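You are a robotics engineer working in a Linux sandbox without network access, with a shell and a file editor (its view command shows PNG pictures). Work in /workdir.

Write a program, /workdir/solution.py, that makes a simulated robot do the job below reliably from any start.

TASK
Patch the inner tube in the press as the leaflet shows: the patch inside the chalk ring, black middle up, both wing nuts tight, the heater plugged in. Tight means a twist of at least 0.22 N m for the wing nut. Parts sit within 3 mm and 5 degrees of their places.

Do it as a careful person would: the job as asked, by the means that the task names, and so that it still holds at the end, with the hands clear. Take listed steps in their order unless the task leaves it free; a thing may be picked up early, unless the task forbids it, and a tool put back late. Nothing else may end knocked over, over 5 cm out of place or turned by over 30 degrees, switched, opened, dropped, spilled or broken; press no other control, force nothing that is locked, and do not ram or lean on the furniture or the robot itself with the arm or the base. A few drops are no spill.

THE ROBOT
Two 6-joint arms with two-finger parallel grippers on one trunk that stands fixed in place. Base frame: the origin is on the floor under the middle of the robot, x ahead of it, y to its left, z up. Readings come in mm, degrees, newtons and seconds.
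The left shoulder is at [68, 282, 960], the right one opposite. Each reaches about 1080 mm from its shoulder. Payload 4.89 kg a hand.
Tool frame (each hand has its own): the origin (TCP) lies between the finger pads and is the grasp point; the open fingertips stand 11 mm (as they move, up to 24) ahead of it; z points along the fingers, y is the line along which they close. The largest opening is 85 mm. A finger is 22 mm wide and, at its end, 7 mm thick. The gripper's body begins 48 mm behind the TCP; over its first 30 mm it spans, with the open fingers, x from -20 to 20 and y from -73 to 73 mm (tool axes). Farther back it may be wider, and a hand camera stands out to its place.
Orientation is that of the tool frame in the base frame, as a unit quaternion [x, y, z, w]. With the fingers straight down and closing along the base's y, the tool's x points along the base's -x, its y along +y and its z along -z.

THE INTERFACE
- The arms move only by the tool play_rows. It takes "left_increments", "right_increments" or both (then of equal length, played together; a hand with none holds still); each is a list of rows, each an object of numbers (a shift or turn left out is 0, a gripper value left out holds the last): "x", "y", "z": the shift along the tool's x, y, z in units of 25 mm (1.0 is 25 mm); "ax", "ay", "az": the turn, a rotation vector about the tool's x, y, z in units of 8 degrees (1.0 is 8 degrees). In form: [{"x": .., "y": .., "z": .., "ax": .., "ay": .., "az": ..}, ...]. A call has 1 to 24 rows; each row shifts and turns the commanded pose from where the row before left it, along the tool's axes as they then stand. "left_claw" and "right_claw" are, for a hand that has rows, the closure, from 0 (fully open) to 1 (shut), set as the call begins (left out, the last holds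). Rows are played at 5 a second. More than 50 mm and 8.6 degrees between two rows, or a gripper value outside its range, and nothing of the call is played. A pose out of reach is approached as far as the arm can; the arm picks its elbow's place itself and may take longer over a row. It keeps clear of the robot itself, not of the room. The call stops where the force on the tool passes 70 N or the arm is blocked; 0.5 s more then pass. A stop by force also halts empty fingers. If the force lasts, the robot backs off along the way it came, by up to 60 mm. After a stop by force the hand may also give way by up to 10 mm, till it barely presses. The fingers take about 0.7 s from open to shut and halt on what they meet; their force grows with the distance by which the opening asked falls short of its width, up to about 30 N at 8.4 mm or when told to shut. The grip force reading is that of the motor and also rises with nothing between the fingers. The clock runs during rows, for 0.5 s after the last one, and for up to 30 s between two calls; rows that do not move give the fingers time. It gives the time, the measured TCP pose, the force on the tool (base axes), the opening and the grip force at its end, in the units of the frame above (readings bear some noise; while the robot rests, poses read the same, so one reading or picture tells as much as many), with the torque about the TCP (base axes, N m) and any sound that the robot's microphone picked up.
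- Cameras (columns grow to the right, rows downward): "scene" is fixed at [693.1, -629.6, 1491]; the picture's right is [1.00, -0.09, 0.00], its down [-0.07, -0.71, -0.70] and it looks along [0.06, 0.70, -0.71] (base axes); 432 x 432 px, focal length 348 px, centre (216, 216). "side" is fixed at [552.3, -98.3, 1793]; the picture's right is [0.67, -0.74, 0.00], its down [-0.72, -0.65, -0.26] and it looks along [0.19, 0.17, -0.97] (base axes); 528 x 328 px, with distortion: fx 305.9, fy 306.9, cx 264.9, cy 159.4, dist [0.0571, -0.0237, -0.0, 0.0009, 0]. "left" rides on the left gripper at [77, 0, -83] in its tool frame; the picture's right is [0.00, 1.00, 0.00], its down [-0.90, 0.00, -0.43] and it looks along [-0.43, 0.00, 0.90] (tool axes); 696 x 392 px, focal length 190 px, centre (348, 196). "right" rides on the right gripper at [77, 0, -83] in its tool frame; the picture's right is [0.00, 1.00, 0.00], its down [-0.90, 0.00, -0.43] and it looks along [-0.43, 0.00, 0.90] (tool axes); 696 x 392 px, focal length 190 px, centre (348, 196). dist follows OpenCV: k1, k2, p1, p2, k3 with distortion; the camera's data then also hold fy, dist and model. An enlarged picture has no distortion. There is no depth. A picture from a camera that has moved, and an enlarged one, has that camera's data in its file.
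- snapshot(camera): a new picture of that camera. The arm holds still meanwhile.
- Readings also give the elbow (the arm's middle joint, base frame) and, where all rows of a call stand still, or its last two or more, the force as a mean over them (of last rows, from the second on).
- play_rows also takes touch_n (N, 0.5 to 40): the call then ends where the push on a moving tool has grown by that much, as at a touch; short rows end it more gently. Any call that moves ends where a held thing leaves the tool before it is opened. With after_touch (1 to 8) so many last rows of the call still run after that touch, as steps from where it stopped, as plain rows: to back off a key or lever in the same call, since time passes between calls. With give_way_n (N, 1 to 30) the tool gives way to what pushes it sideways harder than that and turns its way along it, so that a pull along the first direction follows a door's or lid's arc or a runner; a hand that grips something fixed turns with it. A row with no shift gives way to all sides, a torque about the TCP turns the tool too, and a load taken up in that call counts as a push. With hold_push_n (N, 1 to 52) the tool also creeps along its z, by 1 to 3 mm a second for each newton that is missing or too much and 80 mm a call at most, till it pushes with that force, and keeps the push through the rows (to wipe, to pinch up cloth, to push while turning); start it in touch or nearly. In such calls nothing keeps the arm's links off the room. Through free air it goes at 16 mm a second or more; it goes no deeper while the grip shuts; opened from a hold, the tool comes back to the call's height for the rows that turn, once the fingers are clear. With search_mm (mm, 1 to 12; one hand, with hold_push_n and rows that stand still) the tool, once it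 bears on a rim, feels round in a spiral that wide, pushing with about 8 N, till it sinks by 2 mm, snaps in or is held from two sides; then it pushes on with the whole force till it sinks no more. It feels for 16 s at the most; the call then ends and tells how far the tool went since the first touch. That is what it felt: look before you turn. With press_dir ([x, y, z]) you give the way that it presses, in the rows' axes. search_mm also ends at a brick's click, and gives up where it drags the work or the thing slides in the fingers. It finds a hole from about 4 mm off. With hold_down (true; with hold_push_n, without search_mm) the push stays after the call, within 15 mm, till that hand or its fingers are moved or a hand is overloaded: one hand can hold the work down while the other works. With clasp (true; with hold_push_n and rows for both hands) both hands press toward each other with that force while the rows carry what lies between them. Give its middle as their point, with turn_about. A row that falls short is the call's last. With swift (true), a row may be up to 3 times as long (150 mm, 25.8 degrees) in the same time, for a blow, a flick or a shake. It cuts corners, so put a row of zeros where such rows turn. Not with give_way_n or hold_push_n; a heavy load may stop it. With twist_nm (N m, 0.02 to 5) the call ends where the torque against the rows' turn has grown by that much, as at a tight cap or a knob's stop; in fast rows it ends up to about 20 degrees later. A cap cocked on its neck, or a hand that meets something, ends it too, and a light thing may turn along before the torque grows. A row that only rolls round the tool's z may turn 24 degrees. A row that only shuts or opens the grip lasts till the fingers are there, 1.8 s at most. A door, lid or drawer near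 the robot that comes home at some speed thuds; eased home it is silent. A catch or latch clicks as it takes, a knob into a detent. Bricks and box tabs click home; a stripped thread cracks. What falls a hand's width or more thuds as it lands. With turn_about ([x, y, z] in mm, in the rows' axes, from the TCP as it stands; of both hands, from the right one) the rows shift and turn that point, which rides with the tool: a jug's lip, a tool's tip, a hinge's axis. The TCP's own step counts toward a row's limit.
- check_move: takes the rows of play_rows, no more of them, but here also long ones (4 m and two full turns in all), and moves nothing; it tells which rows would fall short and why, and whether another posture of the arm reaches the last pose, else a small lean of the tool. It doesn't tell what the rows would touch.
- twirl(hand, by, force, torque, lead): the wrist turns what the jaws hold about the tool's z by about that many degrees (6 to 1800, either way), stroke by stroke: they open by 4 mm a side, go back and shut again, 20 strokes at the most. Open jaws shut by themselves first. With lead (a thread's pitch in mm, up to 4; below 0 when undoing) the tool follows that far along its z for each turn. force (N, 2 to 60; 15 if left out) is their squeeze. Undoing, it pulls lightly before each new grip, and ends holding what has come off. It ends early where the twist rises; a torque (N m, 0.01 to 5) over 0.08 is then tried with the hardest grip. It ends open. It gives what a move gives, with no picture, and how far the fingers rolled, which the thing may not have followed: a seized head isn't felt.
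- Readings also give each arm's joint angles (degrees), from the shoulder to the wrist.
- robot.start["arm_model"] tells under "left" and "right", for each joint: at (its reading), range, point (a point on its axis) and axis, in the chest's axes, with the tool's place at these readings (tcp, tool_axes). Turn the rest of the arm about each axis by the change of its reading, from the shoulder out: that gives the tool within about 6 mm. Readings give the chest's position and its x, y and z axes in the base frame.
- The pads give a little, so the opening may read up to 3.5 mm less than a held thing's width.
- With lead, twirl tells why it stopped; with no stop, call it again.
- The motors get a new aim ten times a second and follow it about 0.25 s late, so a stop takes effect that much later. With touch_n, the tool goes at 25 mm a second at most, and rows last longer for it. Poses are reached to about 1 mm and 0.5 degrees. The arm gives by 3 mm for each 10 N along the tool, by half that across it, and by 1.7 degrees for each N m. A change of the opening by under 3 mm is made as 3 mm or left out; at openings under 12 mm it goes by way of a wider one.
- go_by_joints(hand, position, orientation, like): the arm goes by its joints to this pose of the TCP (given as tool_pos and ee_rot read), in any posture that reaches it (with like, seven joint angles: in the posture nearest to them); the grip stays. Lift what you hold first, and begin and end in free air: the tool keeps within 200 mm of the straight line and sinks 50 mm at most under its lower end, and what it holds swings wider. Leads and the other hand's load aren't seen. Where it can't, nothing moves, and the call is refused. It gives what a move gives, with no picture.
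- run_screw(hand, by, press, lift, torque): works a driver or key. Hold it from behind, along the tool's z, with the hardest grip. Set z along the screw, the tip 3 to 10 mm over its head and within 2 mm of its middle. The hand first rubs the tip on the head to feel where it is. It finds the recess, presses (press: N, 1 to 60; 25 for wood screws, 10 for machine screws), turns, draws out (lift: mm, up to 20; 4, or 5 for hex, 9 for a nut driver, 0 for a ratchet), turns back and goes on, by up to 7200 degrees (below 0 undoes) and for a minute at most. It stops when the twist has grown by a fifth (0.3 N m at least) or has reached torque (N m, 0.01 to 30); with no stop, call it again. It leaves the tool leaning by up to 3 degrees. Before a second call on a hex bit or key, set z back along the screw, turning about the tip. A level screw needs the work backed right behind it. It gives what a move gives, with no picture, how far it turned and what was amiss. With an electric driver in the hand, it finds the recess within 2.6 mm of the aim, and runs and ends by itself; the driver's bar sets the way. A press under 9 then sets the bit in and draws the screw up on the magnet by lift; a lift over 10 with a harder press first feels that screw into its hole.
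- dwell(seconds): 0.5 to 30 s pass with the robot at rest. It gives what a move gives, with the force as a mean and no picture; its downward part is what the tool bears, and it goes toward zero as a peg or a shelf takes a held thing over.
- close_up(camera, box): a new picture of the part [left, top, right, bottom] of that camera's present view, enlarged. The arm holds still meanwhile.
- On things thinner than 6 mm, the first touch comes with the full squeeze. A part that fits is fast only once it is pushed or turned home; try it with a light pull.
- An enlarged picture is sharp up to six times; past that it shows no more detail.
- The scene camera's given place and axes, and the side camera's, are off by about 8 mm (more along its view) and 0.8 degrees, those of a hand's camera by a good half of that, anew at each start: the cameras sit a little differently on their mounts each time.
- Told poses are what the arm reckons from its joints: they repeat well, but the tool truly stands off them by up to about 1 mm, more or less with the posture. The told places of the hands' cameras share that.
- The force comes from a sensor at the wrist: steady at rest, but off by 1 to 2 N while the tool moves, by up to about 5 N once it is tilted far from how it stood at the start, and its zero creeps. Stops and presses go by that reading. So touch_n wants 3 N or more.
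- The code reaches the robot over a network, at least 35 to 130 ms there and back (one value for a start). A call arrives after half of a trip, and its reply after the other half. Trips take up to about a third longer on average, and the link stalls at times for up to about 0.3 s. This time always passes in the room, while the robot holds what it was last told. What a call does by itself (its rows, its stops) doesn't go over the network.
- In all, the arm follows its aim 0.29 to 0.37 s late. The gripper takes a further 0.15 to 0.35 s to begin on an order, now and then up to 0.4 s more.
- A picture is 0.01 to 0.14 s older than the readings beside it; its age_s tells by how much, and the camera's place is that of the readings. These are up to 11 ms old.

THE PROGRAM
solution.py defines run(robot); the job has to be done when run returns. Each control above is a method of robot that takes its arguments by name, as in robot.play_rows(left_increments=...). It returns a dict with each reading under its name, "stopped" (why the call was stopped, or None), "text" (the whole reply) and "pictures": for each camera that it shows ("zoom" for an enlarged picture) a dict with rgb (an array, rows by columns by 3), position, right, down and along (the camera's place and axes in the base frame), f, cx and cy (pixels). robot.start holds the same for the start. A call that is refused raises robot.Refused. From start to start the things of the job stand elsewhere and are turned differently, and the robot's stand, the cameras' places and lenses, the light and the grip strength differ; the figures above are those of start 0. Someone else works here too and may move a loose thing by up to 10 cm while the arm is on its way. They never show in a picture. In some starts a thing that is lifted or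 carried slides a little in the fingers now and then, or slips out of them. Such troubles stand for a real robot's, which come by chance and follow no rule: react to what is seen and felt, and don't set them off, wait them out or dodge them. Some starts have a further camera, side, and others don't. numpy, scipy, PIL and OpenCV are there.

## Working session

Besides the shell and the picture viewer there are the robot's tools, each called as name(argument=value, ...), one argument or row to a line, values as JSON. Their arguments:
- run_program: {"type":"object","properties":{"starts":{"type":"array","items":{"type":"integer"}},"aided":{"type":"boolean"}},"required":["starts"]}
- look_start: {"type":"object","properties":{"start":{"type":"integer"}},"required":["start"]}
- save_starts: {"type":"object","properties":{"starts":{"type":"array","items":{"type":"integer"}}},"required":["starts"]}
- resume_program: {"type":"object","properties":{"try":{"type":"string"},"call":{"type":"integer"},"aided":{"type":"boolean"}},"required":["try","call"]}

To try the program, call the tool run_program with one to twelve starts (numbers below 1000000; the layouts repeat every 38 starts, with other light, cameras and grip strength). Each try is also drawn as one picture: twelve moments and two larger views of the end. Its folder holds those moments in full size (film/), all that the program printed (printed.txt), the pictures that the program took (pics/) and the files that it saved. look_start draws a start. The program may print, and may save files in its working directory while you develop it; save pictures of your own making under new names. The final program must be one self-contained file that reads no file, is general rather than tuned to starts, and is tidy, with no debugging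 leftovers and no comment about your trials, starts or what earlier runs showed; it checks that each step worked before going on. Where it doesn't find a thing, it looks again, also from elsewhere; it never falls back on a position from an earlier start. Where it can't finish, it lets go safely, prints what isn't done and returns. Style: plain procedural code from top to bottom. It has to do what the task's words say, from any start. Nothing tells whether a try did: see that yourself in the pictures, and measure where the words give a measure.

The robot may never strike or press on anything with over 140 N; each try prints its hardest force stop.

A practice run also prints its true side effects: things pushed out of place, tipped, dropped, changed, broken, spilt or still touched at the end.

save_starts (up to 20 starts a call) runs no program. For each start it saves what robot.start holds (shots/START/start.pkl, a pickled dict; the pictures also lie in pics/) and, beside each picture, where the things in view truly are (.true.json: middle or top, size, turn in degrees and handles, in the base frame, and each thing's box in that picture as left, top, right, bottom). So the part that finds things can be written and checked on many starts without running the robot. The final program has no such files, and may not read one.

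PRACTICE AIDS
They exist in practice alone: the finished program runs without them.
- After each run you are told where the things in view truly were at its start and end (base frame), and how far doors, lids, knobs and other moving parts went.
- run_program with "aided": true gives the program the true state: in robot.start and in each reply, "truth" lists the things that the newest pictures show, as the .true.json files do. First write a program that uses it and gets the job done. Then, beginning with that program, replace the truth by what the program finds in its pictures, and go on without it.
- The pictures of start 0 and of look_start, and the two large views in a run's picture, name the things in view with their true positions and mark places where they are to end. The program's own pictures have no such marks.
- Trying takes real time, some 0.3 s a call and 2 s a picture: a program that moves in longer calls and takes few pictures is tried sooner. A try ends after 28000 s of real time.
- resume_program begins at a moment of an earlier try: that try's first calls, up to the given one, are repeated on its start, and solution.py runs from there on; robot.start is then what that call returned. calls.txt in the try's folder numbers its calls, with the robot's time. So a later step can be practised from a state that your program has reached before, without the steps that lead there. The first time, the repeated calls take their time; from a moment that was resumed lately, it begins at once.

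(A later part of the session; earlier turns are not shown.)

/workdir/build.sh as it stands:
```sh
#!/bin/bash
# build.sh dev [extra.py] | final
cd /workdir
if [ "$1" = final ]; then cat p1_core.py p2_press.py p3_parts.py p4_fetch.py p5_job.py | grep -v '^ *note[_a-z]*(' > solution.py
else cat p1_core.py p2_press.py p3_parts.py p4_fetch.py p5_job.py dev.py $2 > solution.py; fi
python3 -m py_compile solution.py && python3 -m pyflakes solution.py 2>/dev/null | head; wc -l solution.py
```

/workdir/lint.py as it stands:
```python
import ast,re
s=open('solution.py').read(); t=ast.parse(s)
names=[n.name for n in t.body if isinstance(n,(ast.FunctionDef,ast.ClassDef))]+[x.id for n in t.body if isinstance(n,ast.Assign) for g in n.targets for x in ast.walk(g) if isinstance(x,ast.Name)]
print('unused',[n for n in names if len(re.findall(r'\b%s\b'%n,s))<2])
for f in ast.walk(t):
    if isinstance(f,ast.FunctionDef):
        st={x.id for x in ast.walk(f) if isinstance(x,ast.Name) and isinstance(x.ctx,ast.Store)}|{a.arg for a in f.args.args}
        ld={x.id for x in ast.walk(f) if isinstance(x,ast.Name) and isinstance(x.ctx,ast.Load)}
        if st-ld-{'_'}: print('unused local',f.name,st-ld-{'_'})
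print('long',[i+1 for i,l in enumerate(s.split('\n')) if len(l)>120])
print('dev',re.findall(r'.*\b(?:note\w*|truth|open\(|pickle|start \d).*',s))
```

```bash
cd /workdir && sed -n 330,620p p4_fetch.py
```

```text
    grip(hand, opening + 5)
    shift(hand, UP * 60, step=6.0)
    return place


def drag_out(hand, place):
    """Straddle the plate under the tube, slide it along to where the tube yields, and out from under it."""
    outward = off_tube(hand, place)[1]
    yaw = min(bearing(outward) + vec(-90, 90), key=lambda y: abs(wrist_roll(hand, place, attitude(y))))
    side = np.sign(place[1] - on_press(hand)[1])
    corner = on_press(hand, TUBE_CORE[0, 0], side * TUBE_CORE[1, 1], -RING_HEIGHT)
    outward = heading(side * min(abs(bearing(outward)), 150.0))
    legs = (corner + outward * TUBE_BEND - place) * [1, 1, 0], outward * 40.0
    return drag(hand, "plate", place, yaw, 0.0, 80.0, legs)


def slide_free(hand, kind, place, yaw, view):
    """Slide a part that the fingers can't get round with their shut tips; returns where it is left.

    They press on its top, or push it by its rim if it is the patch and leans on the press's base.
    """
    def in_the_way(leg):
        path = np.concatenate([place + leg * along + ring_points(size * out, 24)
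                               for along, out in product((0.33, 0.67, 1.0), repeat=2)])
        return (60 * sample(busy, project(view, path[None])).mean()
                + 3 * over_base(hand, path) + tube_overlap(hand, place, path) ** 2 / 30)

    busy, size = clutter_beside(kind, place, yaw, view), np.abs(OUTLINES[kind][:, :2]).max()
    options = []
    for leg in ring_points(55.0, 36):
        top = place - heading(yaw) * 4 * (kind == "fallen nut") + unit(leg) * 10 * (kind == "patch")
        behind = place - unit(leg) * 32 + UP * 14
        tips, gain = (behind, 25) if kind == "patch" and over_base(hand, behind) > 12 else (top, 0)
        hindered = in_the_way(leg) + 20 * misses_at(tips, bearing(leg)) - gain
        for facing, pitch in product(range(0, 360, 90), (0, 15)):
            at, axes = grasp_pose("plate", tips, bearing(leg) + facing, pitch)
            cramped = sum(grasp_cost(hand, place, at + by, axes, 0.0) for by in (0, leg))
            options.append((hindered + cramped / 3 + pitch / 5, tips, leg, at, axes))
    cost, tips, leg, at, axes = min(options, key=lambda option: option[0])
    if cost == np.inf:
        return place
    state["missed"].append((tips, bearing(leg)))
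    travel(hand, *drawn_in(hand, at + UP * 60, axes), opening=0.0, rest=2)
    move(hand, at, axes, step=2.5, touch_n=4.0)
    note("sliding", kind, leg, tips - place, cost, tool(hand)[0] - at, yaw_and_lean(axes), reading(hand, "wrist_force"))
    for _ in range(11):
        shift(hand, leg / 11, step=1.0, hold_push_n=6.0)
        note("slid", tool(hand)[0] - at, reading(hand, "wrist_force"), state["readings"]["stopped"])
        if np.linalg.norm(reading(hand, "wrist_force")[:2]) > 12:  # caught, as on a bolt's head: step over it
            shift(hand, UP * 8, rest=2)
        if np.linalg.norm(reading(hand, "wrist_force")[:2]) > 12:
            break
    shift(hand, UP * 60)
    return place + leg


def way_out(hand, kind, place, frame, busy, view):
    """The slide over bare table that brings a part clear of the press and the tube."""
    def overlaps(points):
        return vec(over_base(hand, points), tube_overlap(hand, place, points))

    def cost(leg):
        path = footprint + leg * np.linspace(0.2, 1, 5)[:, None, None]
        return (sample(loose, project(view, path)).sum() + np.linalg.norm(leg) / 30
                + overlaps(path[-1]).sum() / 2 + np.maximum(overlaps(path) - overlaps(footprint), 0).sum()
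                + max(on_press(hand, TABLE[0, 0])[0] - path[..., 0].min(), 0)
                + max(12 - spare_reach(hand, place + leg + UP * 70, FINGERS_DOWN), 0))

    xs, ys = (np.linspace(-half, half, int(half / 3) + 1) for half in OUTLINES[kind][:, :2].max(0) + (2, 11))
    footprint = place + box_corners(xs, ys, (4,)) @ frame.T
    base = on_press(hand) + box_corners(*np.outer(BASE + 3, (-1, 1)), (-RING_HEIGHT, BOLTS[0, 2]))
    loose = np.maximum(busy - hiding(view, [base])["hidden"] - 0.3, 0)
    leg = min(np.concatenate([ring_points(length, 24) for length in (25.0, 50.0, 75.0, 100.0)]), key=cost)
    note("way out", kind, leg, cost(leg))
    return leg + UP


def drag_by_socket(hand, place, yaw, view):
    """Take the block by its socket and slide it to where its sides are free; returns where it is left."""
    leg = way_out(hand, "block", place, turn(UP * yaw), clutter_beside("block", place, yaw, view), view)
    facing, pitch = min(product(range(0, 360, 30), (0, 15)), key=lambda option: option[1] / 7 + sum(
        grasp_cost(hand, place, *grasp_pose("socket", place + by, *option), 40.0) for by in (0, leg)))
    return drag(hand, "socket", place, facing, pitch, 40.0, [leg])


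def tool_for(held, place, frame):
    """The tool's pose that puts the held part at place with the axes frame."""
    axes = frame @ held[1].T
    return place - axes @ held[0], axes


def carry(hand, place, axes):
    """Bring the held part low over the table to the press, then in between the studs or else over them.

    Returns why the arm stopped early, or None.
    """
    here, now = tool(hand)
    lifted, away = here + UP * 55, (here - state["ring"]) * [1, 1, 0]
    stops = [drawn_in(hand, lifted, now)]
    gate = place + vec(-25.0, np.copysign(80.0, away[1]), 0.0)
    if place[2] < on_press(hand, z=STUD_TOP)[2] and spare_reach(hand, gate, axes) > 1.5:
        if abs(away[1]) < 80:
            stops.append(drawn_in(hand, vec(lifted[0], gate[1], lifted[2]), now))
        return follow(hand, stops + [(gate, axes), (place, axes)], step=25.0)
    if np.linalg.norm(away) > 190:
        stops.append(drawn_in(hand, lifted - away + unit(away) * 170, now))
    return follow(hand, stops, step=25.0) or travel(hand, place, axes, step=25.0)


def below(hand):
    return vec(*tool(hand)[0][:2], table_height(hand))


def held_pose(hand, kind, held):
    """The part's pose in the tool frame as the hand's camera shows it; it may have slid or tipped."""
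    at, axes = tool(hand)
    place, frame = at + axes @ held[0], axes @ held[1]
    view = look(hand, place + np.c_[OUTLINES[kind][:, :2] * 1.4, OUTLINES[kind][:, 5]] @ frame.T)
    pads, best = at + axes[:, 2] * (finger_reach(width(hand)) - 3), (0.3, place, frame)
    for pitch in (0, -12, 12, -25, 25):
        tipped = turn(axes[:, 1] * pitch)
        found = fit(kind, view, pads + tipped @ (place - pads), tipped @ frame,
                    vec(6, 1, 0.05 if kind == "patch" else 1.5, 1, 10, 10 if kind == "nut" else 1.5))
        best = found if found[0] > best[0] + 0.05 else best
    note("held", kind, best[0], width(hand), frame.T @ (best[1] - place), Rot.from_matrix(frame.T @ best[2]).as_rotvec(degrees=True))
    return axes.T @ (best[1] - at), axes.T @ best[2]


def free_spot(hand, wanted):
    """A bare place on the table before the press that both these hands reach, with room on this hand's side."""
    def cost(spot):
        room = spot + np.array([[(x, SIDE[hand] * y, 0) for x in range(-55, 56, 5)] for y in range(-50, 150, 5)])
        return (sum(sample(clutter(view), project(view, room)).mean() for view in state["survey"])
                + sum(max(30 - spare_reach(h, spot + UP * 70, FINGERS_DOWN), 0) for h in (hand, wanted))
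                + np.linalg.norm(spot - state["ring"]) / 20000)

    return min((on_press(hand, -155, y, -RING_HEIGHT) for y in range(-300, 301, 20)), key=cost)


def set_down(hand, place, axes):
    """Bring the tool over a pose on the table, lower it till it touches, and let go."""
    if not travel(hand, *drawn_in(hand, place + UP * 45, axes), step=25.0):
        move(hand, place - UP * 8, axes, step=4.0, touch_n=4.0)
    grip(hand, width(hand) + 16)
    shift(hand, UP * 45)


def put_back(hand, held):
    set_down(hand, *tool_for(held, *state["taken from"]))
    return state["taken from"][0]


def lift_off(hand, kind, point, yaw, pitch, opening, from_spot, aside=0.0):
    """Grip a part by touch where it leans or lodges, and set it on bare table; returns that spot, or None.

    The fingers come down aside of it by so much along their breadth, and then feel their way in.
    """
    (at, axes), offset = grasp_pose(kind, point, yaw, pitch), heading(yaw) * aside
    travel(hand, *drawn_in(hand, at + offset + UP * 45, axes), opening=opening, rest=2)
    move(hand, at + offset - UP * 9, axes, step=4.0, touch_n=4.0)
    if aside:
        shift(hand, -offset, step=1.5, touch_n=6.0)
    grip(hand, GRIPS[kind][1])
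    note("stray gripped", kind, yaw, pitch, aside, tool(hand)[0] - at, width(hand))
    shift(hand, UP * 5 + offset / 3, rest=1)
    if shift(hand, UP * 40, step=5.0, rest=1, touch_n=12.0) or not holds(hand, kind):
        note("not lifted", state["readings"]["stopped"], width(hand), reading(hand, "wrist_force"))
        state["missed"].append((point, yaw))
        grip(hand, opening)
        return None
    spot = free_spot(hand, hand)
    set_down(hand, *grasp_pose(kind, spot + from_spot, yaw, pitch))
    return spot


def lay_patch_flat(hand, near):
    """Take the patch from where it leans or lodges, by its level diameter, to bare table; returns where it is left."""
    def cost(yaw, pitch, aside):
        at, axes = grasp_pose("patch", place + heading(yaw) * aside, yaw, pitch)
        askew = (span - breadth) * np.sin(np.radians(yaw - slope)) ** 2
        return (min(grasp_cost(hand, place, at, axes, span + 10), 99) + 3 * askew
                + abs(pitch) / 7 + abs(aside) / 3 + 4 * misses_at(place, yaw))

    span, eye = GRIPS["patch"][0], vec(*near[:2], table_height(hand) + 240)
    travel(hand, *drawn_in(hand, eye - FINGERS_DOWN @ state["camera"][hand]["place"], FINGERS_DOWN), rest=2)
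    view = table_in(hand, look(hand, near + ring_points(95.0, 8)))
    disc = orange_disc(view, near)
    note("stray", disc)
    if disc is None:
        return near
    place, slope, breadth = disc
    options = product(range(0, 360, 10), (0, -15, 15), (0, -10, 10, -20, 20))
    yaw, pitch, aside = min(options, key=lambda option: cost(*option))
    spot = lift_off(hand, "patch", place, yaw, pitch, span + 10, np.zeros(3), aside)
    return slide_free(hand, "patch", vec(*place[:2], table_height(hand)), 0.0, view) if spot is None else spot


def lay_bar_flat(hand, near, view):
    """Take the bar from what it rests on to bare table; returns where it is left."""
    _, place, frame = raised_bar(view, vec(*near[:2], table_height(hand)))
    yaw, slope = bearing(frame[:, 0]), frame[2, 0]
    grasp = best_grasp(hand, "bar", place, yaw, view, slope)
    if grasp is None:
        raise Trouble("the bar rests where the hand has no room")
    extra, pitch, opening, along = grasp
    from_spot = frame[:, 0] * along + vec(0, 25 * SIDE[hand], OUTLINES["bar"][:, 0].max() * abs(slope))
    spot = lift_off(hand, "bar", place + frame[:, 0] * along, yaw + extra, pitch, opening, from_spot)
    return place if spot is None else spot


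def swing_over(hand, held):
    """Swing the held part up by most of a quarter turn and let it settle on a free spot; this rights a fallen nut."""
    spot, toward = free_spot(hand, hand), -90.0 * SIDE[hand]
    axes = attitude(toward + 180, 62.0 * heading(toward)[:2])
    set_down(hand, spot + UP * 13 - axes @ held[0], axes)
    return spot


def tip_over(hand):
    """Let go of the bar that stands on its edge, and push it over with a finger, away from the tube."""
    (off, outward), across = off_tube(hand, below(hand)), tool(hand)[1][:, 1]
    grip(hand, 50.0)
    shift(hand, across * np.copysign(45.0, off * across @ outward), step=5.0, touch_n=10.0)
    shift(hand, UP * 45)
    return below(hand)


def make_room(hand, shape, place, yaw, view):
    """Move a part that can't be taken as it lies; returns where it is left."""
    if shape.endswith("patch"):
        return lay_patch_flat(hand, place)
    if shape == "block":
        return drag_by_socket(hand, place, yaw, view)
    if shape == "stray bar":
        return lay_bar_flat(hand, place, view)
    if shape.endswith("bar"):
        raise Trouble("the bar lies where the hand has no room")
    return slide_free(hand, shape, place, yaw, view)


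def fetch(kind, wanted, goal, near, frame=np.eye(3)):
    """Find the part, take it and bring it to a goal given from the ring's middle.

    A part that could only be taken awkwardly, or by the wrong hand, is first moved to a better place.
    Returns the hand, and the part's pose in the tool frame or None if it slips out on the way.
    """
    state["goal"], misses, swung = goal, [], False
    for _ in range(30):
        hand, shape, place, yaw, view = find(kind, wanted, near)
        off, outward = off_tube(hand, place)
        if kind == "plate" and abs(off) < 16:
            near = [drag_out(hand, place)]
            continue
        grasp, swung = best_grasp(hand, shape, place, yaw, view, swung=swung) if shape in GRIPS else None, False
        if grasp is None or kind != "bar" and sum(np.linalg.norm((old - place)[:2]) < 10 for old in misses) > 1:
            near, misses = [make_room(hand, shape, place, yaw, view)], []
            continue
        extra, pitch, opening, along = grasp
        if extra not in TURNS[shape]:
            away = unit((place - on_press(hand)) * [1, 1, 0] if beside_press(hand, place) else off * outward)
            near = [drag(hand, shape, place, yaw + extra, pitch, opening, [away * 45 + UP * 1.5])]
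            misses.append(place)
            continue
        held = take(hand, shape, place, yaw, extra, pitch, opening, along)
        if held is None:
            near, misses = [place], misses + [place]
        elif along:
            leg = way_out(hand, "bar", *state["taken from"], clutter_beside(shape, place, yaw, view), view)
            shift(hand, leg, step=5.0, touch_n=25.0)
            grip(hand, opening + 7)
            shift(hand, UP * 50)
            near = [state["taken from"][0] + leg]
        elif shape == "fallen nut":
            near, swung = [swing_over(hand, held)], True
        elif shape == "fallen bar":
            near = [tip_over(hand)]
        elif hand != wanted and kind == "nut" or kind != "plug" and not pitch_needed(hand, kind) <= pitch <= 15:
            near = [free_spot(hand, other(hand))]
            set_down(hand, *tool_for(held, near[0], state["taken from"][1]))
        else:
            stopped = carry(hand, *tool_for(held, on_press(hand, *goal), press_frame(hand) @ frame))
            if empty(hand, kind):
                return hand, None
            if holds(hand, kind) and not stopped:
                return hand, held
            near = [put_back(hand, held)]
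    raise Trouble(f"the {kind} could not be picked up")
```

```bash
cd /workdir && cat p5_job.py; cat rv.py
```

```text
# ---------------------------------------------------------------- the stack

NUDGES = [np.zeros(3)] + list(ring_points(1.3, 4)) + list(ring_points(2.4, 6, 30, 390))
# heights over its seat between which a part is pushed down the studs, and below which it counts as seated
PUSHING = {"block": (1.0, 38.0), "bar": (1.0, 20.5), "nut": (-2.5, 5.0)}
SEATED = {"patch": 2.5, "plate": 10.0, "block": 2.5, "bar": 2.5, "nut": 1.0}


def circle(hand):
    """Circle under the present push, so that a nut that is caught on the stud's chamfer drops onto the thread."""
    steps = np.diff([np.zeros(3), *ring_points(1.3, 12), np.zeros(3)], axis=0)
    play(hand, [row(tool(hand)[1].T @ step) for step in steps] + [row()] * 2)


def sink(hand, kind, place, axes):
    """Lower the tool to place; on the studs, push gently and yield sideways to what rubs. Returns the height left."""
    low, high = PUSHING.get(kind, (0.0, 0.0))
    play(hand, [row()] * 2)
    free = reading(hand, "wrist_force")
    if holds(hand, kind):
        move(hand, place - UP * 4, axes, step=2.5, touch_n=4.0)
    for _ in range(12):
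        gap = tool(hand)[0][2] - place[2]
        if not (low < gap < high and holds(hand, kind)):
            break
        shift(hand, vec(*np.clip((reading(hand, "wrist_force") - free)[:2] / 8, -0.7, 0.7), -1.2), rest=2)
        note("yield", gap, reading(hand, "wrist_force") - free)
        if reading(hand, "wrist_force")[2] - free[2] > 7:
            if kind == "nut":
                circle(hand)
                note("circled", tool(hand)[0][2] - place[2], reading(hand, "wrist_force") - free)
            if reading(hand, "wrist_force")[2] - free[2] > 4:
                break
        if gap > 5:
            shift(hand, UP * -(gap + 1), step=2.0, touch_n=4.0)
    return tool(hand)[0][2] - place[2]


def lower(hand, kind, held, seat, clear):
    """Lower the held part from clear above its seat, feeling round if it catches; else put it back on the table."""
    for nudge in NUDGES:
        if kind != "plate":
            held = held_pose(hand, kind, held)
        place, axes = tool_for(held, seat + nudge, press_frame(hand))
        level = axes
        if spare_reach(hand, place + UP * clear, axes) < 1:
            axes = leaning_out(hand, place + UP * clear, yaw_and_lean(axes)[0])
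            place, axes = tool_for(held, seat + nudge, axes @ held[1])
        if not holds(hand, kind) or axes[:, 2] @ level[:, 2] < np.cos(np.radians(5)) or axes[2, 2] > -0.85:
            break
        settle(hand, place + UP * clear, axes)
        note_truth(kind, seat + nudge + UP * clear)
        gap = sink(hand, kind, place, axes)
        corner = place[2] + axes[2, 2] * finger_reach(width(hand)) - 11 * abs(axes[2, 0])
        note("lowered", kind, tool(hand)[0] - place, seat[2] - corner, reading(hand, "wrist_force"))
        if holds(hand, kind) and gap < SEATED[kind] + max(seat[2] - corner, 0):
            return True
        if width(hand) < GRIPS[kind][0] - 4.5:  # the part has slid out: what the fingers hold now must stay
            return False
        shift(hand, UP * (clear - gap + 2), rest=1)
    if not empty(hand, kind):
        put_back(hand, held)
    return False


def lying_on_press(hand, kind, seat):
    """Let go, and see where the part lies at its seat's level on the press: (place, yaw), or None."""
    size, straight = np.abs(OUTLINES[kind][:, :2]).max(), state["press"][hand][1]
    at, axes = grasp_pose(kind, seat, straight, pitch_needed(hand, kind))
    grip(hand, GRIPS[kind][0] + 14)
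    shift(hand, UP * 35, rest=2)
    if np.linalg.norm((tool(hand)[0] - at)[:2]) > 20:
        travel(hand, *drawn_in(hand, at + UP * 60, axes), opening=85.0, rest=2)
    view = look(hand, seat + ring_points(size + 45, 8))
    starts = [(seat, straight)] + [found[1:] for found in candidates(kind, view, seat, size + vec(45, 75), 1.0, 1)]
    fits = [fit(kind, view, place, turn(UP * yaw), ON_TABLE) for place, yaw in starts]
    quality, place, frame = fits[0] if fits[0][0] > fits[1][0] - 0.1 else fits[1]
    note("placed", kind, [f[0] for f in fits], place - seat)
    note_stack()
    return (place, wrap(bearing(frame[:, 0]), 180)) if quality > 0.45 else None


def black_middle_up(hand, place):
    view = look(hand, place + ring_points(40.0, 8))
    return sample(paint("patch", view["rgb"]), project(view, (place + UP * 3 + ring_points(7.0))[None])).mean() < 0.3


def turn_over(hand, held):
    """Tip the held patch in the fingers against the near stud, then swing it over onto the table."""
    at, axes = grasp_pose("patch", on_press(hand, 18.0 - STUD_SPAN, 0.0, STUD_TOP + 6), state["press"][hand][1], 0.0)
    here, now = tool(hand)
    follow(hand, [drawn_in(hand, here + UP * 55, now), (at, axes)], step=15.0)
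    settle(hand, at, axes)
    shift(hand, UP * -23, step=3.0, touch_n=10.0)
    note_where("patch")
    return swing_over(hand, held)


def take_again(hand, kind, place, yaw, clear, attempt):
    """Lift a part that lies off its seat; by a strap, which may hold a finger up, the patch is tried crosswise too."""
    crosswise = kind == "patch" and abs((place - on_press(hand))[1]) > 27 and attempt % 2 == 1
    held = take(hand, kind, place, yaw, -90 * SIDE[hand] * crosswise, pitch_needed(hand, kind), GRIPS[kind][0] + 14,
                on_table=False)
    shift(hand, UP * (STUD_TOP + 8 if crosswise else clear), rest=1)
    return held


def stack(kind):
    """Put the patch, the plate, the block or the bar on its seat in the press, and set it right if it lies off."""
    on_studs = kind in PUSHING
    clear = PUSHING[kind][1] + 6.5 if on_studs else 16.0
    near, lying, upside_down = [], None, False
    for attempt in range(12):
        if lying is None:
            hand, held = fetch(kind, "right", UP * (SEATS[kind] + clear), near)
        else:
            held = take_again(hand, kind, *lying, clear, attempt)
            if held is not None and upside_down:
                near, lying = [turn_over(hand, held)], None
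                continue
        seat = on_press(hand, z=SEATS[kind])
        if held is not None:
            lower(hand, kind, held, seat, clear)
        near, lying = [below(hand)], lying_on_press(hand, kind, seat)
        if lying is not None:
            upside_down = kind == "patch" and not black_middle_up(hand, lying[0])
            tolerance = 2.5 if on_studs else min(1.5 + 0.25 * attempt, 2.2)
            if np.linalg.norm(lying[0] - seat) < tolerance and not upside_down:
                return
    raise Trouble(f"the {kind} does not sit in its place")


# ---------------------------------------------------------------- the wing nuts

THREAD_PITCH = 1.25
NUT_START = STUD_TOP - 3.6
LOOSE_TURN = 2100.0  # degrees that bring a nut from the start of its thread to just above the bar
BEARING = 0.09
TIGHT = 0.3
AROUND_WINGS = 50.0


def roll(hand, degrees, opening, sink=0.0, rest=0, **options):
    """Set the fingers, then roll the wrist clockwise as seen from above."""
    count = int(max(1, np.ceil(abs(degrees) / 23)))
    rows = [row()] + [row((0, 0, sink / count), (0, 0, degrees / count))] * count + [row()] * rest
    return play(hand, rows, opening, **options)["stopped"]


def nut_pose(nut, yaw):
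    hand = nut["hand"]
    hub = on_press(hand, nut["end"] * STUD_SPAN, 0.0, nut["height"] + 6.5)
    ahead = finger_reach(GRIPS["nut"][0]) + GRIPS["nut"][2] - 6.5
    axes = leaning_out(hand, hub + UP * ahead, yaw)
    return hub - axes[:, 2] * ahead, axes


def stroke_start(nut):
    """The tool's pose with the pads beside the wings and half a turn of the wrist in hand."""
    plane = arm_plane(nut["hand"], *nut_pose(nut, 0.0))[0]
    return nut_pose(nut, plane + np.clip(90 + wrap(nut["wings"] - plane - 90, 180), 10, 170))


def wind_back(nut):
    hand = nut["hand"]
    place, axes = stroke_start(nut)
    if np.linalg.norm(tool(hand)[0] - place) > 10:
        park(other(hand))
        travel(hand, *drawn_in(hand, place + UP * 25, axes), opening=AROUND_WINGS)
        move(hand, place, axes, step=4.0, touch_n=5.0)
    else:
        roll(hand, wrist_roll(hand, *tool(hand)) - wrist_roll(hand, place, axes), AROUND_WINGS)
    if np.linalg.norm(tool(hand)[0] - place) > 0.7:
        settle(hand, place, axes)


def count_turn(nut, degrees):
    nut["wings"] = yaw_and_lean(tool(nut["hand"])[1])[0]
    nut["turned"] += degrees
    nut["height"] = max(NUT_START - THREAD_PITCH * nut["turned"] / 360, BAR_TOP + 0.5)


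def check_hold(nut):
    if not holds(nut["hand"], "nut"):
        raise Trouble("a wing nut came off its stud")


def stroke(nut, degrees=180.0):
    """Turn the nut by its hub, half a turn at the most; True if the twist rose on the way."""
    hand = nut["hand"]
    wind_back(nut)
    before = wrist_roll(hand, *tool(hand))
    stopped = roll(hand, degrees, 0.0, THREAD_PITCH * degrees / 360, twist_nm=0.15)
    note("stroke", nut["end"], nut["turned"], width(hand), reading(hand, "wrist_force"), reading(hand, "wrist_torque"), bool(stopped))
    count_turn(nut, before - wrist_roll(hand, *tool(hand)))
    return bool(stopped)


def leave(nut):
    hand = nut["hand"]
    grip(hand, AROUND_WINGS)
    move(hand, *drawn_in(hand, tool(hand)[0] + UP * 30, tool(hand)[1]))


def takes_thread(nut):
    """Turn a nut that sits on the end of its stud till its thread holds against a light pull."""
    hand = nut["hand"]
    for _ in range(8):
        nut.update(height=NUT_START, turned=0.0)
        stroke(nut)
        if not holds(hand, "nut"):
            break
        before = tool(hand)[0][2]
        shift(hand, UP * 3, step=1.0, rest=2)
        rise = tool(hand)[0][2] - before
        note("pull", rise, reading(hand, "wrist_force"))
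        shift(hand, UP * -3, step=1.0, rest=1)
        if rise < 1.7:
            return True
    leave(nut)
    return False


def start_nut(end):
    """Put a wing nut on the near (-1) or far (1) stud and start it on its thread."""
    stud, near = vec(end * STUD_SPAN, 0.0, NUT_START), []
    wanted = max(HANDS, key=lambda h: min(spare_reach(h, on_press(h, *stud) + UP * 27, FINGERS_DOWN), -3))
    for _ in range(5):
        hand, held = fetch("nut", wanted, stud + UP * 8, near)
        seat = on_press(hand, *stud)
        seated = held is not None and lower(hand, "nut", held, seat, 8.0)
        near = [below(hand)]
        lying = (seat, state["press"][hand][1]) if seated else lying_on_press(hand, "nut", seat)
        if lying is not None and np.linalg.norm(lying[0] - seat) < 3:
            nut = dict(hand=hand, end=end, wings=lying[1])
            if takes_thread(nut):
                state["nuts"].append(nut)
                return nut
    raise Trouble("a wing nut does not go onto its stud")


def run_down(nut):
    """Turn the nut down till it is just above the bar, or bears on it."""
    stops = 0
    while nut["turned"] < LOOSE_TURN - 10 and stops < 3:
        stops = stops + 1 if stroke(nut, min(LOOSE_TURN - nut["turned"], 180.0)) else 0
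        check_hold(nut)


def tighten(nut, degrees):
    """Turn the nut in small steps by so many degrees, and on while it bears; True if the wrist measures it tight."""
    hand = nut["hand"]
    wind_back(nut)
    play(hand, [row()] * 3)
    slack, twist, turned = reading(hand, "wrist_torque")[2], 0.0, 0.0
    grip(hand, 0.0)
    while twist < TIGHT and turned < 160 and (turned < degrees or twist > BEARING):
        step = 5.0 if twist < BEARING else 3.0 if twist < 0.2 else 1.5
        play(hand, [row(rotvec=(0, 0, step))] + [row()] * 2)
        if reading(hand, "wrist_torque")[2] - slack > TIGHT:
            note_trace("!%d" % round((reading(hand, "wrist_torque")[2] - slack) * 100))
            play(hand, [row()] * 4)
        twist, turned = reading(hand, "wrist_torque")[2] - slack, turned + step
        note_trace(round(twist * 100))
    note("tighten", nut["end"], nut["turned"], turned, slack, width(hand), reading(hand, "wrist_force"), state.pop("trace"))
    count_turn(nut, turned)
    check_hold(nut)
    nut["wings"] += WING_PLAY / 2 * (twist > 0.2)
    return twist >= TIGHT


def fasten():
    """Bring both nuts down, then tighten them by turns, so that the stack stays level."""
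    for end in (1, -1):
        nut = start_nut(end)
        run_down(nut)
        leave(nut)
        note_stack()
    mate, tight = state["nuts"][0], 0
    for _ in range(40):
        tight = tight + 1 if tighten(nut, max(mate["turned"] + 20 - nut["turned"], 15)) else 0
        leave(nut)
        if tight == 3:
            note_stack()
            return
        nut, mate = mate, nut
    raise Trouble("the wing nuts do not get tight")


# ---------------------------------------------------------------- the plug

PIN_TIP = vec(26.0, 0.0, 9.0)
PIN_DEPTH = 12.0
PIN_DOWN = np.array([[0.0, 0.0, -1.0], [0.0, -1.0, 0.0], [-1.0, 0.0, 0.0]]).T


def pin_tip(hand, held):
    place, axes = tool(hand)
    return place + axes @ (held[0] + held[1] @ PIN_TIP)


def watch_from_side(hand, point):
    """Put the hand's camera level with a point over the press, looking across the studs' line."""
    axes = attitude(0.0, (0.0, -35.0 * SIDE[hand]))
    eye = point + vec(-10.0, 190.0 * SIDE[hand], 20.0)
    travel(hand, *drawn_in(hand, eye - axes @ state["camera"][hand]["place"], axes), opening=0.0, rest=2)


def plug_from_side(hand, place, frame):
    """The plug's pose as the other hand's camera shows it beside the finger; it may have tipped a long way."""
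    (at, axes), offset = tool(hand), on_press(hand) - on_press(other(hand))
    middle = place + frame[:, 2] * 9 - offset
    view = look(other(hand), middle + box_corners((-25, 25), (0,), (-35, 25)))
    if holds(hand, "plug"):
        view = hiding(view, [at - offset + box_corners((-13, 13), (-9, 9), (-40, 26.5)) @ axes.T])
    quarter = turn((90.0 * SIDE[hand] * np.sign(frame[1, 1]), 0.0, 0.0))
    found = []
    for pitch in (0, -15, 15, -30, 30):
        side = frame @ turn((0, pitch, 0)) @ quarter
        found.append(fit("plug", view, middle - side[:, 2] * 9, side, vec(6, 6, 0.3, 0.3, 0.3, 12)))
    quality, origin, side = max(found, key=lambda f: f[0])
    fitted = side @ quarter.T
    note("side", [f[0] for f in found], origin + side[:, 2] * 9 - middle, Rot.from_matrix(frame.T @ fitted).as_rotvec(degrees=True))
    return quality, origin + side[:, 2] * 9 + offset - fitted[:, 2] * 9, fitted


def aim_pin(hand, held, point):
    """Hold the pin upright 4 mm over a point; returns the plug's pose in the tool frame."""
    for _ in range(3):
        at, axes = tool(hand)
        quality, place, frame = plug_from_side(hand, at + axes @ held[0], axes @ held[1])
        if quality > 0.42:
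            slid = axes.T @ (place - at) - held[0]
            held = held[0] + slid * [1, 0, 1], axes.T @ frame
        at, axes = tool_for(held, point + UP * 4 - PIN_DOWN @ PIN_TIP, PIN_DOWN)
        swing = Rot.from_matrix(axes.T @ tool(hand)[1]).magnitude()
        settle(hand, at + UP * 6 * (swing > 0.06), axes)
        if swing < 0.06:
            break
    note_truth("plug", point + UP * 4)
    return held


def push_home(hand, held, rim, free):
    """Push the pin down, yielding sideways, till it snaps home or goes no further; True if it is in the hole."""
    for _ in range(50):
        force, depth = reading(hand, "wrist_force") - free, rim - pin_tip(hand, held)[2]
        state["snapped"] = "snap" in state["readings"]["text"]
        note("push", depth, force)
        if state["snapped"] or force[2] > (9 if depth < 2.0 else 50) or depth > PIN_DEPTH + 4:
            break
        shift(hand, vec(*np.clip(force[:2] / 8, -0.7, 0.7), -1.2), rest=2)
    shift(hand, UP * max(force[2], 0.0) / 2.5, step=3.0, rest=2)
    note("relaxed", rim - pin_tip(hand, held)[2], reading(hand, "wrist_force") - free)
    return depth > 2.0


def insert(hand, held):
    """Find the socket's top and then its hole by touch, and push the plug in; True if it went in."""
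    socket, rim = on_press(hand, z=SOCKET_TOP), None
    for aside in [(0, 7.5), (0, 0), (-2.5, 0), (2.5, 0), (0, -2), (0, 2), (-5, 0), (5, 0)]:
        held = aim_pin(hand, held, socket + vec(*aside, 0))
        if not holds(hand, "plug"):
            return False
        play(hand, [row()] * 3)
        free = reading(hand, "wrist_force")
        shift(hand, UP * -9, step=1.0, rest=2, touch_n=3.0)
        note("touched", aside, pin_tip(hand, held) - socket)
        if rim is None:
            rim = float(np.clip(pin_tip(hand, held)[2], socket[2] - 2, socket[2] + 2))
        elif push_home(hand, held, rim, free):
            return True
        shift(hand, UP * 6, rest=1)
    return False


def seat_plug(hand, held):
    """Let go of the plug in its socket and see that it is home; if it stands proud, grip it anew and push again."""
    home = on_press(hand, z=SOCKET_TOP - PIN_DEPTH) - PIN_DOWN @ PIN_TIP
    for _ in range(4):
        grip(hand, 45.0)
        shift(hand, tool(hand)[1][:, 2] * -70, rest=2)
        quality, place, _ = plug_from_side(hand, home + UP * 3 * (not state["snapped"]), PIN_DOWN)
        note_stack()
        if quality < 0.35:
            return state["snapped"]
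        if place[2] < home[2] + (3.0 if state["snapped"] else 1.5):
            return True
        move(hand, *tool_for(held, vec(*home[:2], place[2]), PIN_DOWN), step=8.0, rest=3)
        free = reading(hand, "wrist_force")
        grip(hand, 0.0)
        push_home(hand, held, on_press(hand, z=SOCKET_TOP)[2], free)
    return False


def plug_in():
    for _ in range(5):
        hand, held = fetch("plug", "right", UP * (SOCKET_TOP + 12) - PIN_DOWN @ PIN_TIP, [], PIN_DOWN)
        if held is not None:
            watch_from_side(other(hand), on_press(hand, z=SOCKET_TOP + 25))
            if insert(hand, held) and seat_plug(hand, held):
                return
        if holds(hand, "plug"):
            put_back(hand, held)
        survey()
    raise Trouble("the plug does not go home")


# ---------------------------------------------------------------- the job

def let_go():
    """Set down whatever a hand still holds, and take both hands away."""
    for hand in HANDS:
        if reading(hand, "gripper_force") > 2 and width(hand) > 3:
            shift(hand, UP * (table_height(hand) - tool(hand)[0][2]), step=8.0, touch_n=4.0)
            grip(hand, width(hand) + 16)
        park(hand)


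def run(robot):
    begin(robot)
    steps = ("patch", "plate", "block", "bar", "wing nuts", "plug")
    try:
        find_press()
        for step in steps:
            note("STEP", step)
            if step in SEATS:
                stack(step)
            elif step == "plug":
                plug_in()
            else:
                fasten()
            state["done"].append(step)
    except Exception as trouble:
        note_crash()
        print(f"Stopped because {trouble}. Not done:", ", ".join(steps[len(state["done"]):]))
    let_go()
"""offline access to a run's views and fits"""
import glob,pickle,json,sys,os
import numpy as np,cv2
from PIL import Image
from montage import montage
exec(open('p1_core.py').read()+open('p2_press.py').read()+open('p3_parts.py').read()+open('p4_fetch.py').read()+open('p5_job.py').read())
np.set_printoptions(precision=2,suppress=True,linewidth=200)
def note(*a): pass
def many(f):
    out=[]
    if not os.path.exists(f): return out
    with open(f,'rb') as h:
        while True:
            try: out.append(pickle.load(h))
            except EOFError: return out
class Run:
    def __init__(s,tag):
        s.d=glob.glob('runs/'+tag.replace('_','_start') if '_start' not in tag else 'runs/'+tag)[0]
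        s.meta=many(s.d+'/views.pkl'); s.fits=many(s.d+'/fits.pkl'); s.files=sorted(glob.glob(s.d+'/pics/*zoom.png'),key=lambda f:int(os.path.basename(f).split('_')[0]))
        s.idx={m['n']:k for k,m in enumerate(s.meta)}
    def raw(s,n): return np.array(Image.open(s.files[s.idx[n]]).convert('RGB'))
    def view(s,n):
        m=s.meta[s.idx[n]]; return dict(m,rgb=(s.raw(n)/m["grey"]).astype(np.float32),hidden=np.zeros(s.raw(n).shape[:2],np.float32))
    def overlay(s,n,kind=None,pose=None,size=300):
        v=s.view(n); im=s.raw(n)
        if pose is None:
            F=[f for f in s.fits if f['n']==n]
            if not F: return cv2.resize(im,(size*696//392,size))[:,size*152//392:][:,:size].copy()
            f=max(F,key=lambda f:f['result'][0]); kind=f['kind']; pose=f['result'][1:]
        p,A=pose; px=project(v,p+silhouette(OUTLINES[kind],(v['place']-p)@A)[0]@A.T)
        mid=(px.max(0)+px.min(0))/2; h=max((px.max(0)-px.min(0)).max()/2*1.25,60); sc=size/2/h
        im=cv2.warpAffine(im,np.array([[sc,0,size/2-(mid[0]-.5)*sc],[0,sc,size/2-(mid[1]-.5)*sc]]),(size,size))
        for a in (px-mid)*sc+size/2: cv2.circle(im,tuple(int(c*16) for c in a),14,(0,255,0),-1,shift=4)
        return im
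if __name__=='__main__':
    ims=[];lab=[];raw=False
    for a in sys.argv[1:]:
        if a=='raw': raw=True
        elif '_' in a: R=Run(a); t=a
        else: ims.append(R.raw(int(a)) if raw else R.overlay(int(a))); lab.append(t+' '+a)
    montage(ims,'m1.png',min(len(ims),2 if raw else 4),0.8 if raw else 1.0,lab)
```

```bash
cd /workdir && python3 rv.py 138_233 raw 239 253 265 287 && ls -la m1.png
```

```text
-rw-r--r-- 1 agent agent 771047 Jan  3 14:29 m1.png
```

View /workdir/m1.png

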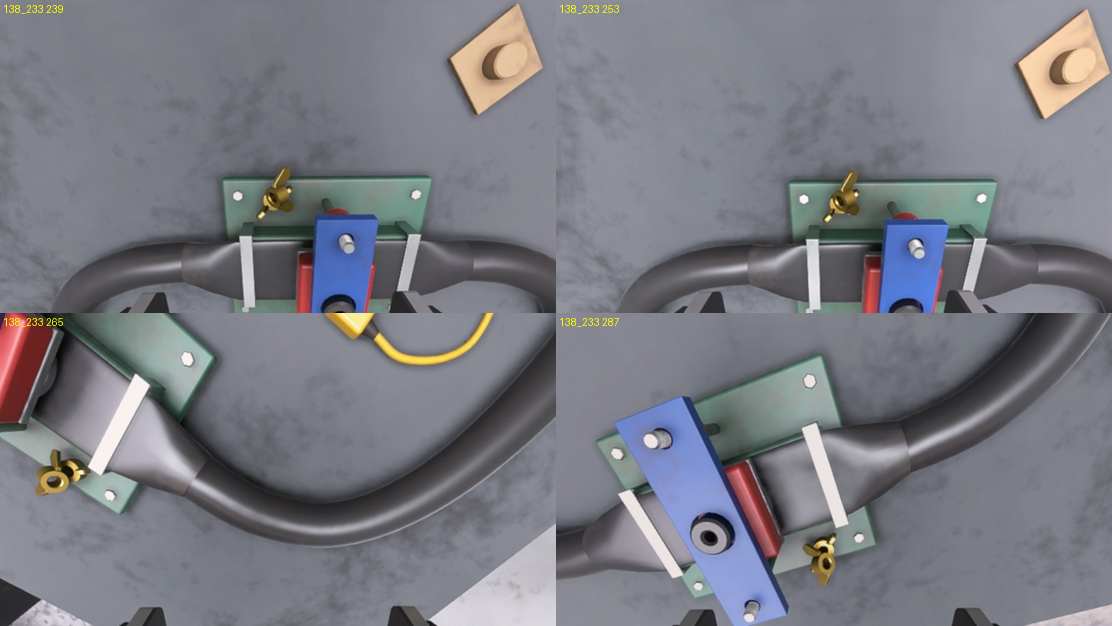

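```bash
cd /workdir && cp old/v12/p2_press.py p2_press.py && cp old/v12/p4_fetch.py p4_fetch.py && ./build.sh final && python3 lint.py; cp solution.py final_v13.py; mkdir -p old/v13 && cp p[1-5]_*.py old/v13/; diff final_v12.py solution.py; wc -l solution.py; grep -n "note\|truth\|open(" solution.py
```

```text
1646 solution.py
unused []
long []
dev []
1322a1323,1331
> def take_again(hand, kind, place, yaw, clear, attempt):
>     """Lift a part that lies off its seat; by a strap, which may hold a finger up, the patch is tried crosswise too."""
>     crosswise = kind == "patch" and abs((place - on_press(hand))[1]) > 27 and attempt % 2 == 1
>     held = take(hand, kind, place, yaw, -90 * SIDE[hand] * crosswise, pitch_needed(hand, kind), GRIPS[kind][0] + 14,
>                 on_table=False)
>     shift(hand, UP * (STUD_TOP + 8 if crosswise else clear), rest=1)
>     return held
> 
> 
1327,1328c1336,1337
<     opening, near, lying, upside_down = GRIPS[kind][0] + 14, [], None, False
<     for attempt in range(10):
---
>     near, lying, upside_down = [], None, False
>     for attempt in range(12):
1332,1333c1341
<             held = take(hand, kind, *lying, 0, pitch_needed(hand, kind), opening, on_table=False)
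<             shift(hand, UP * clear, rest=1)
---
>             held = take_again(hand, kind, *lying, clear, attempt)
1646 solution.py
```

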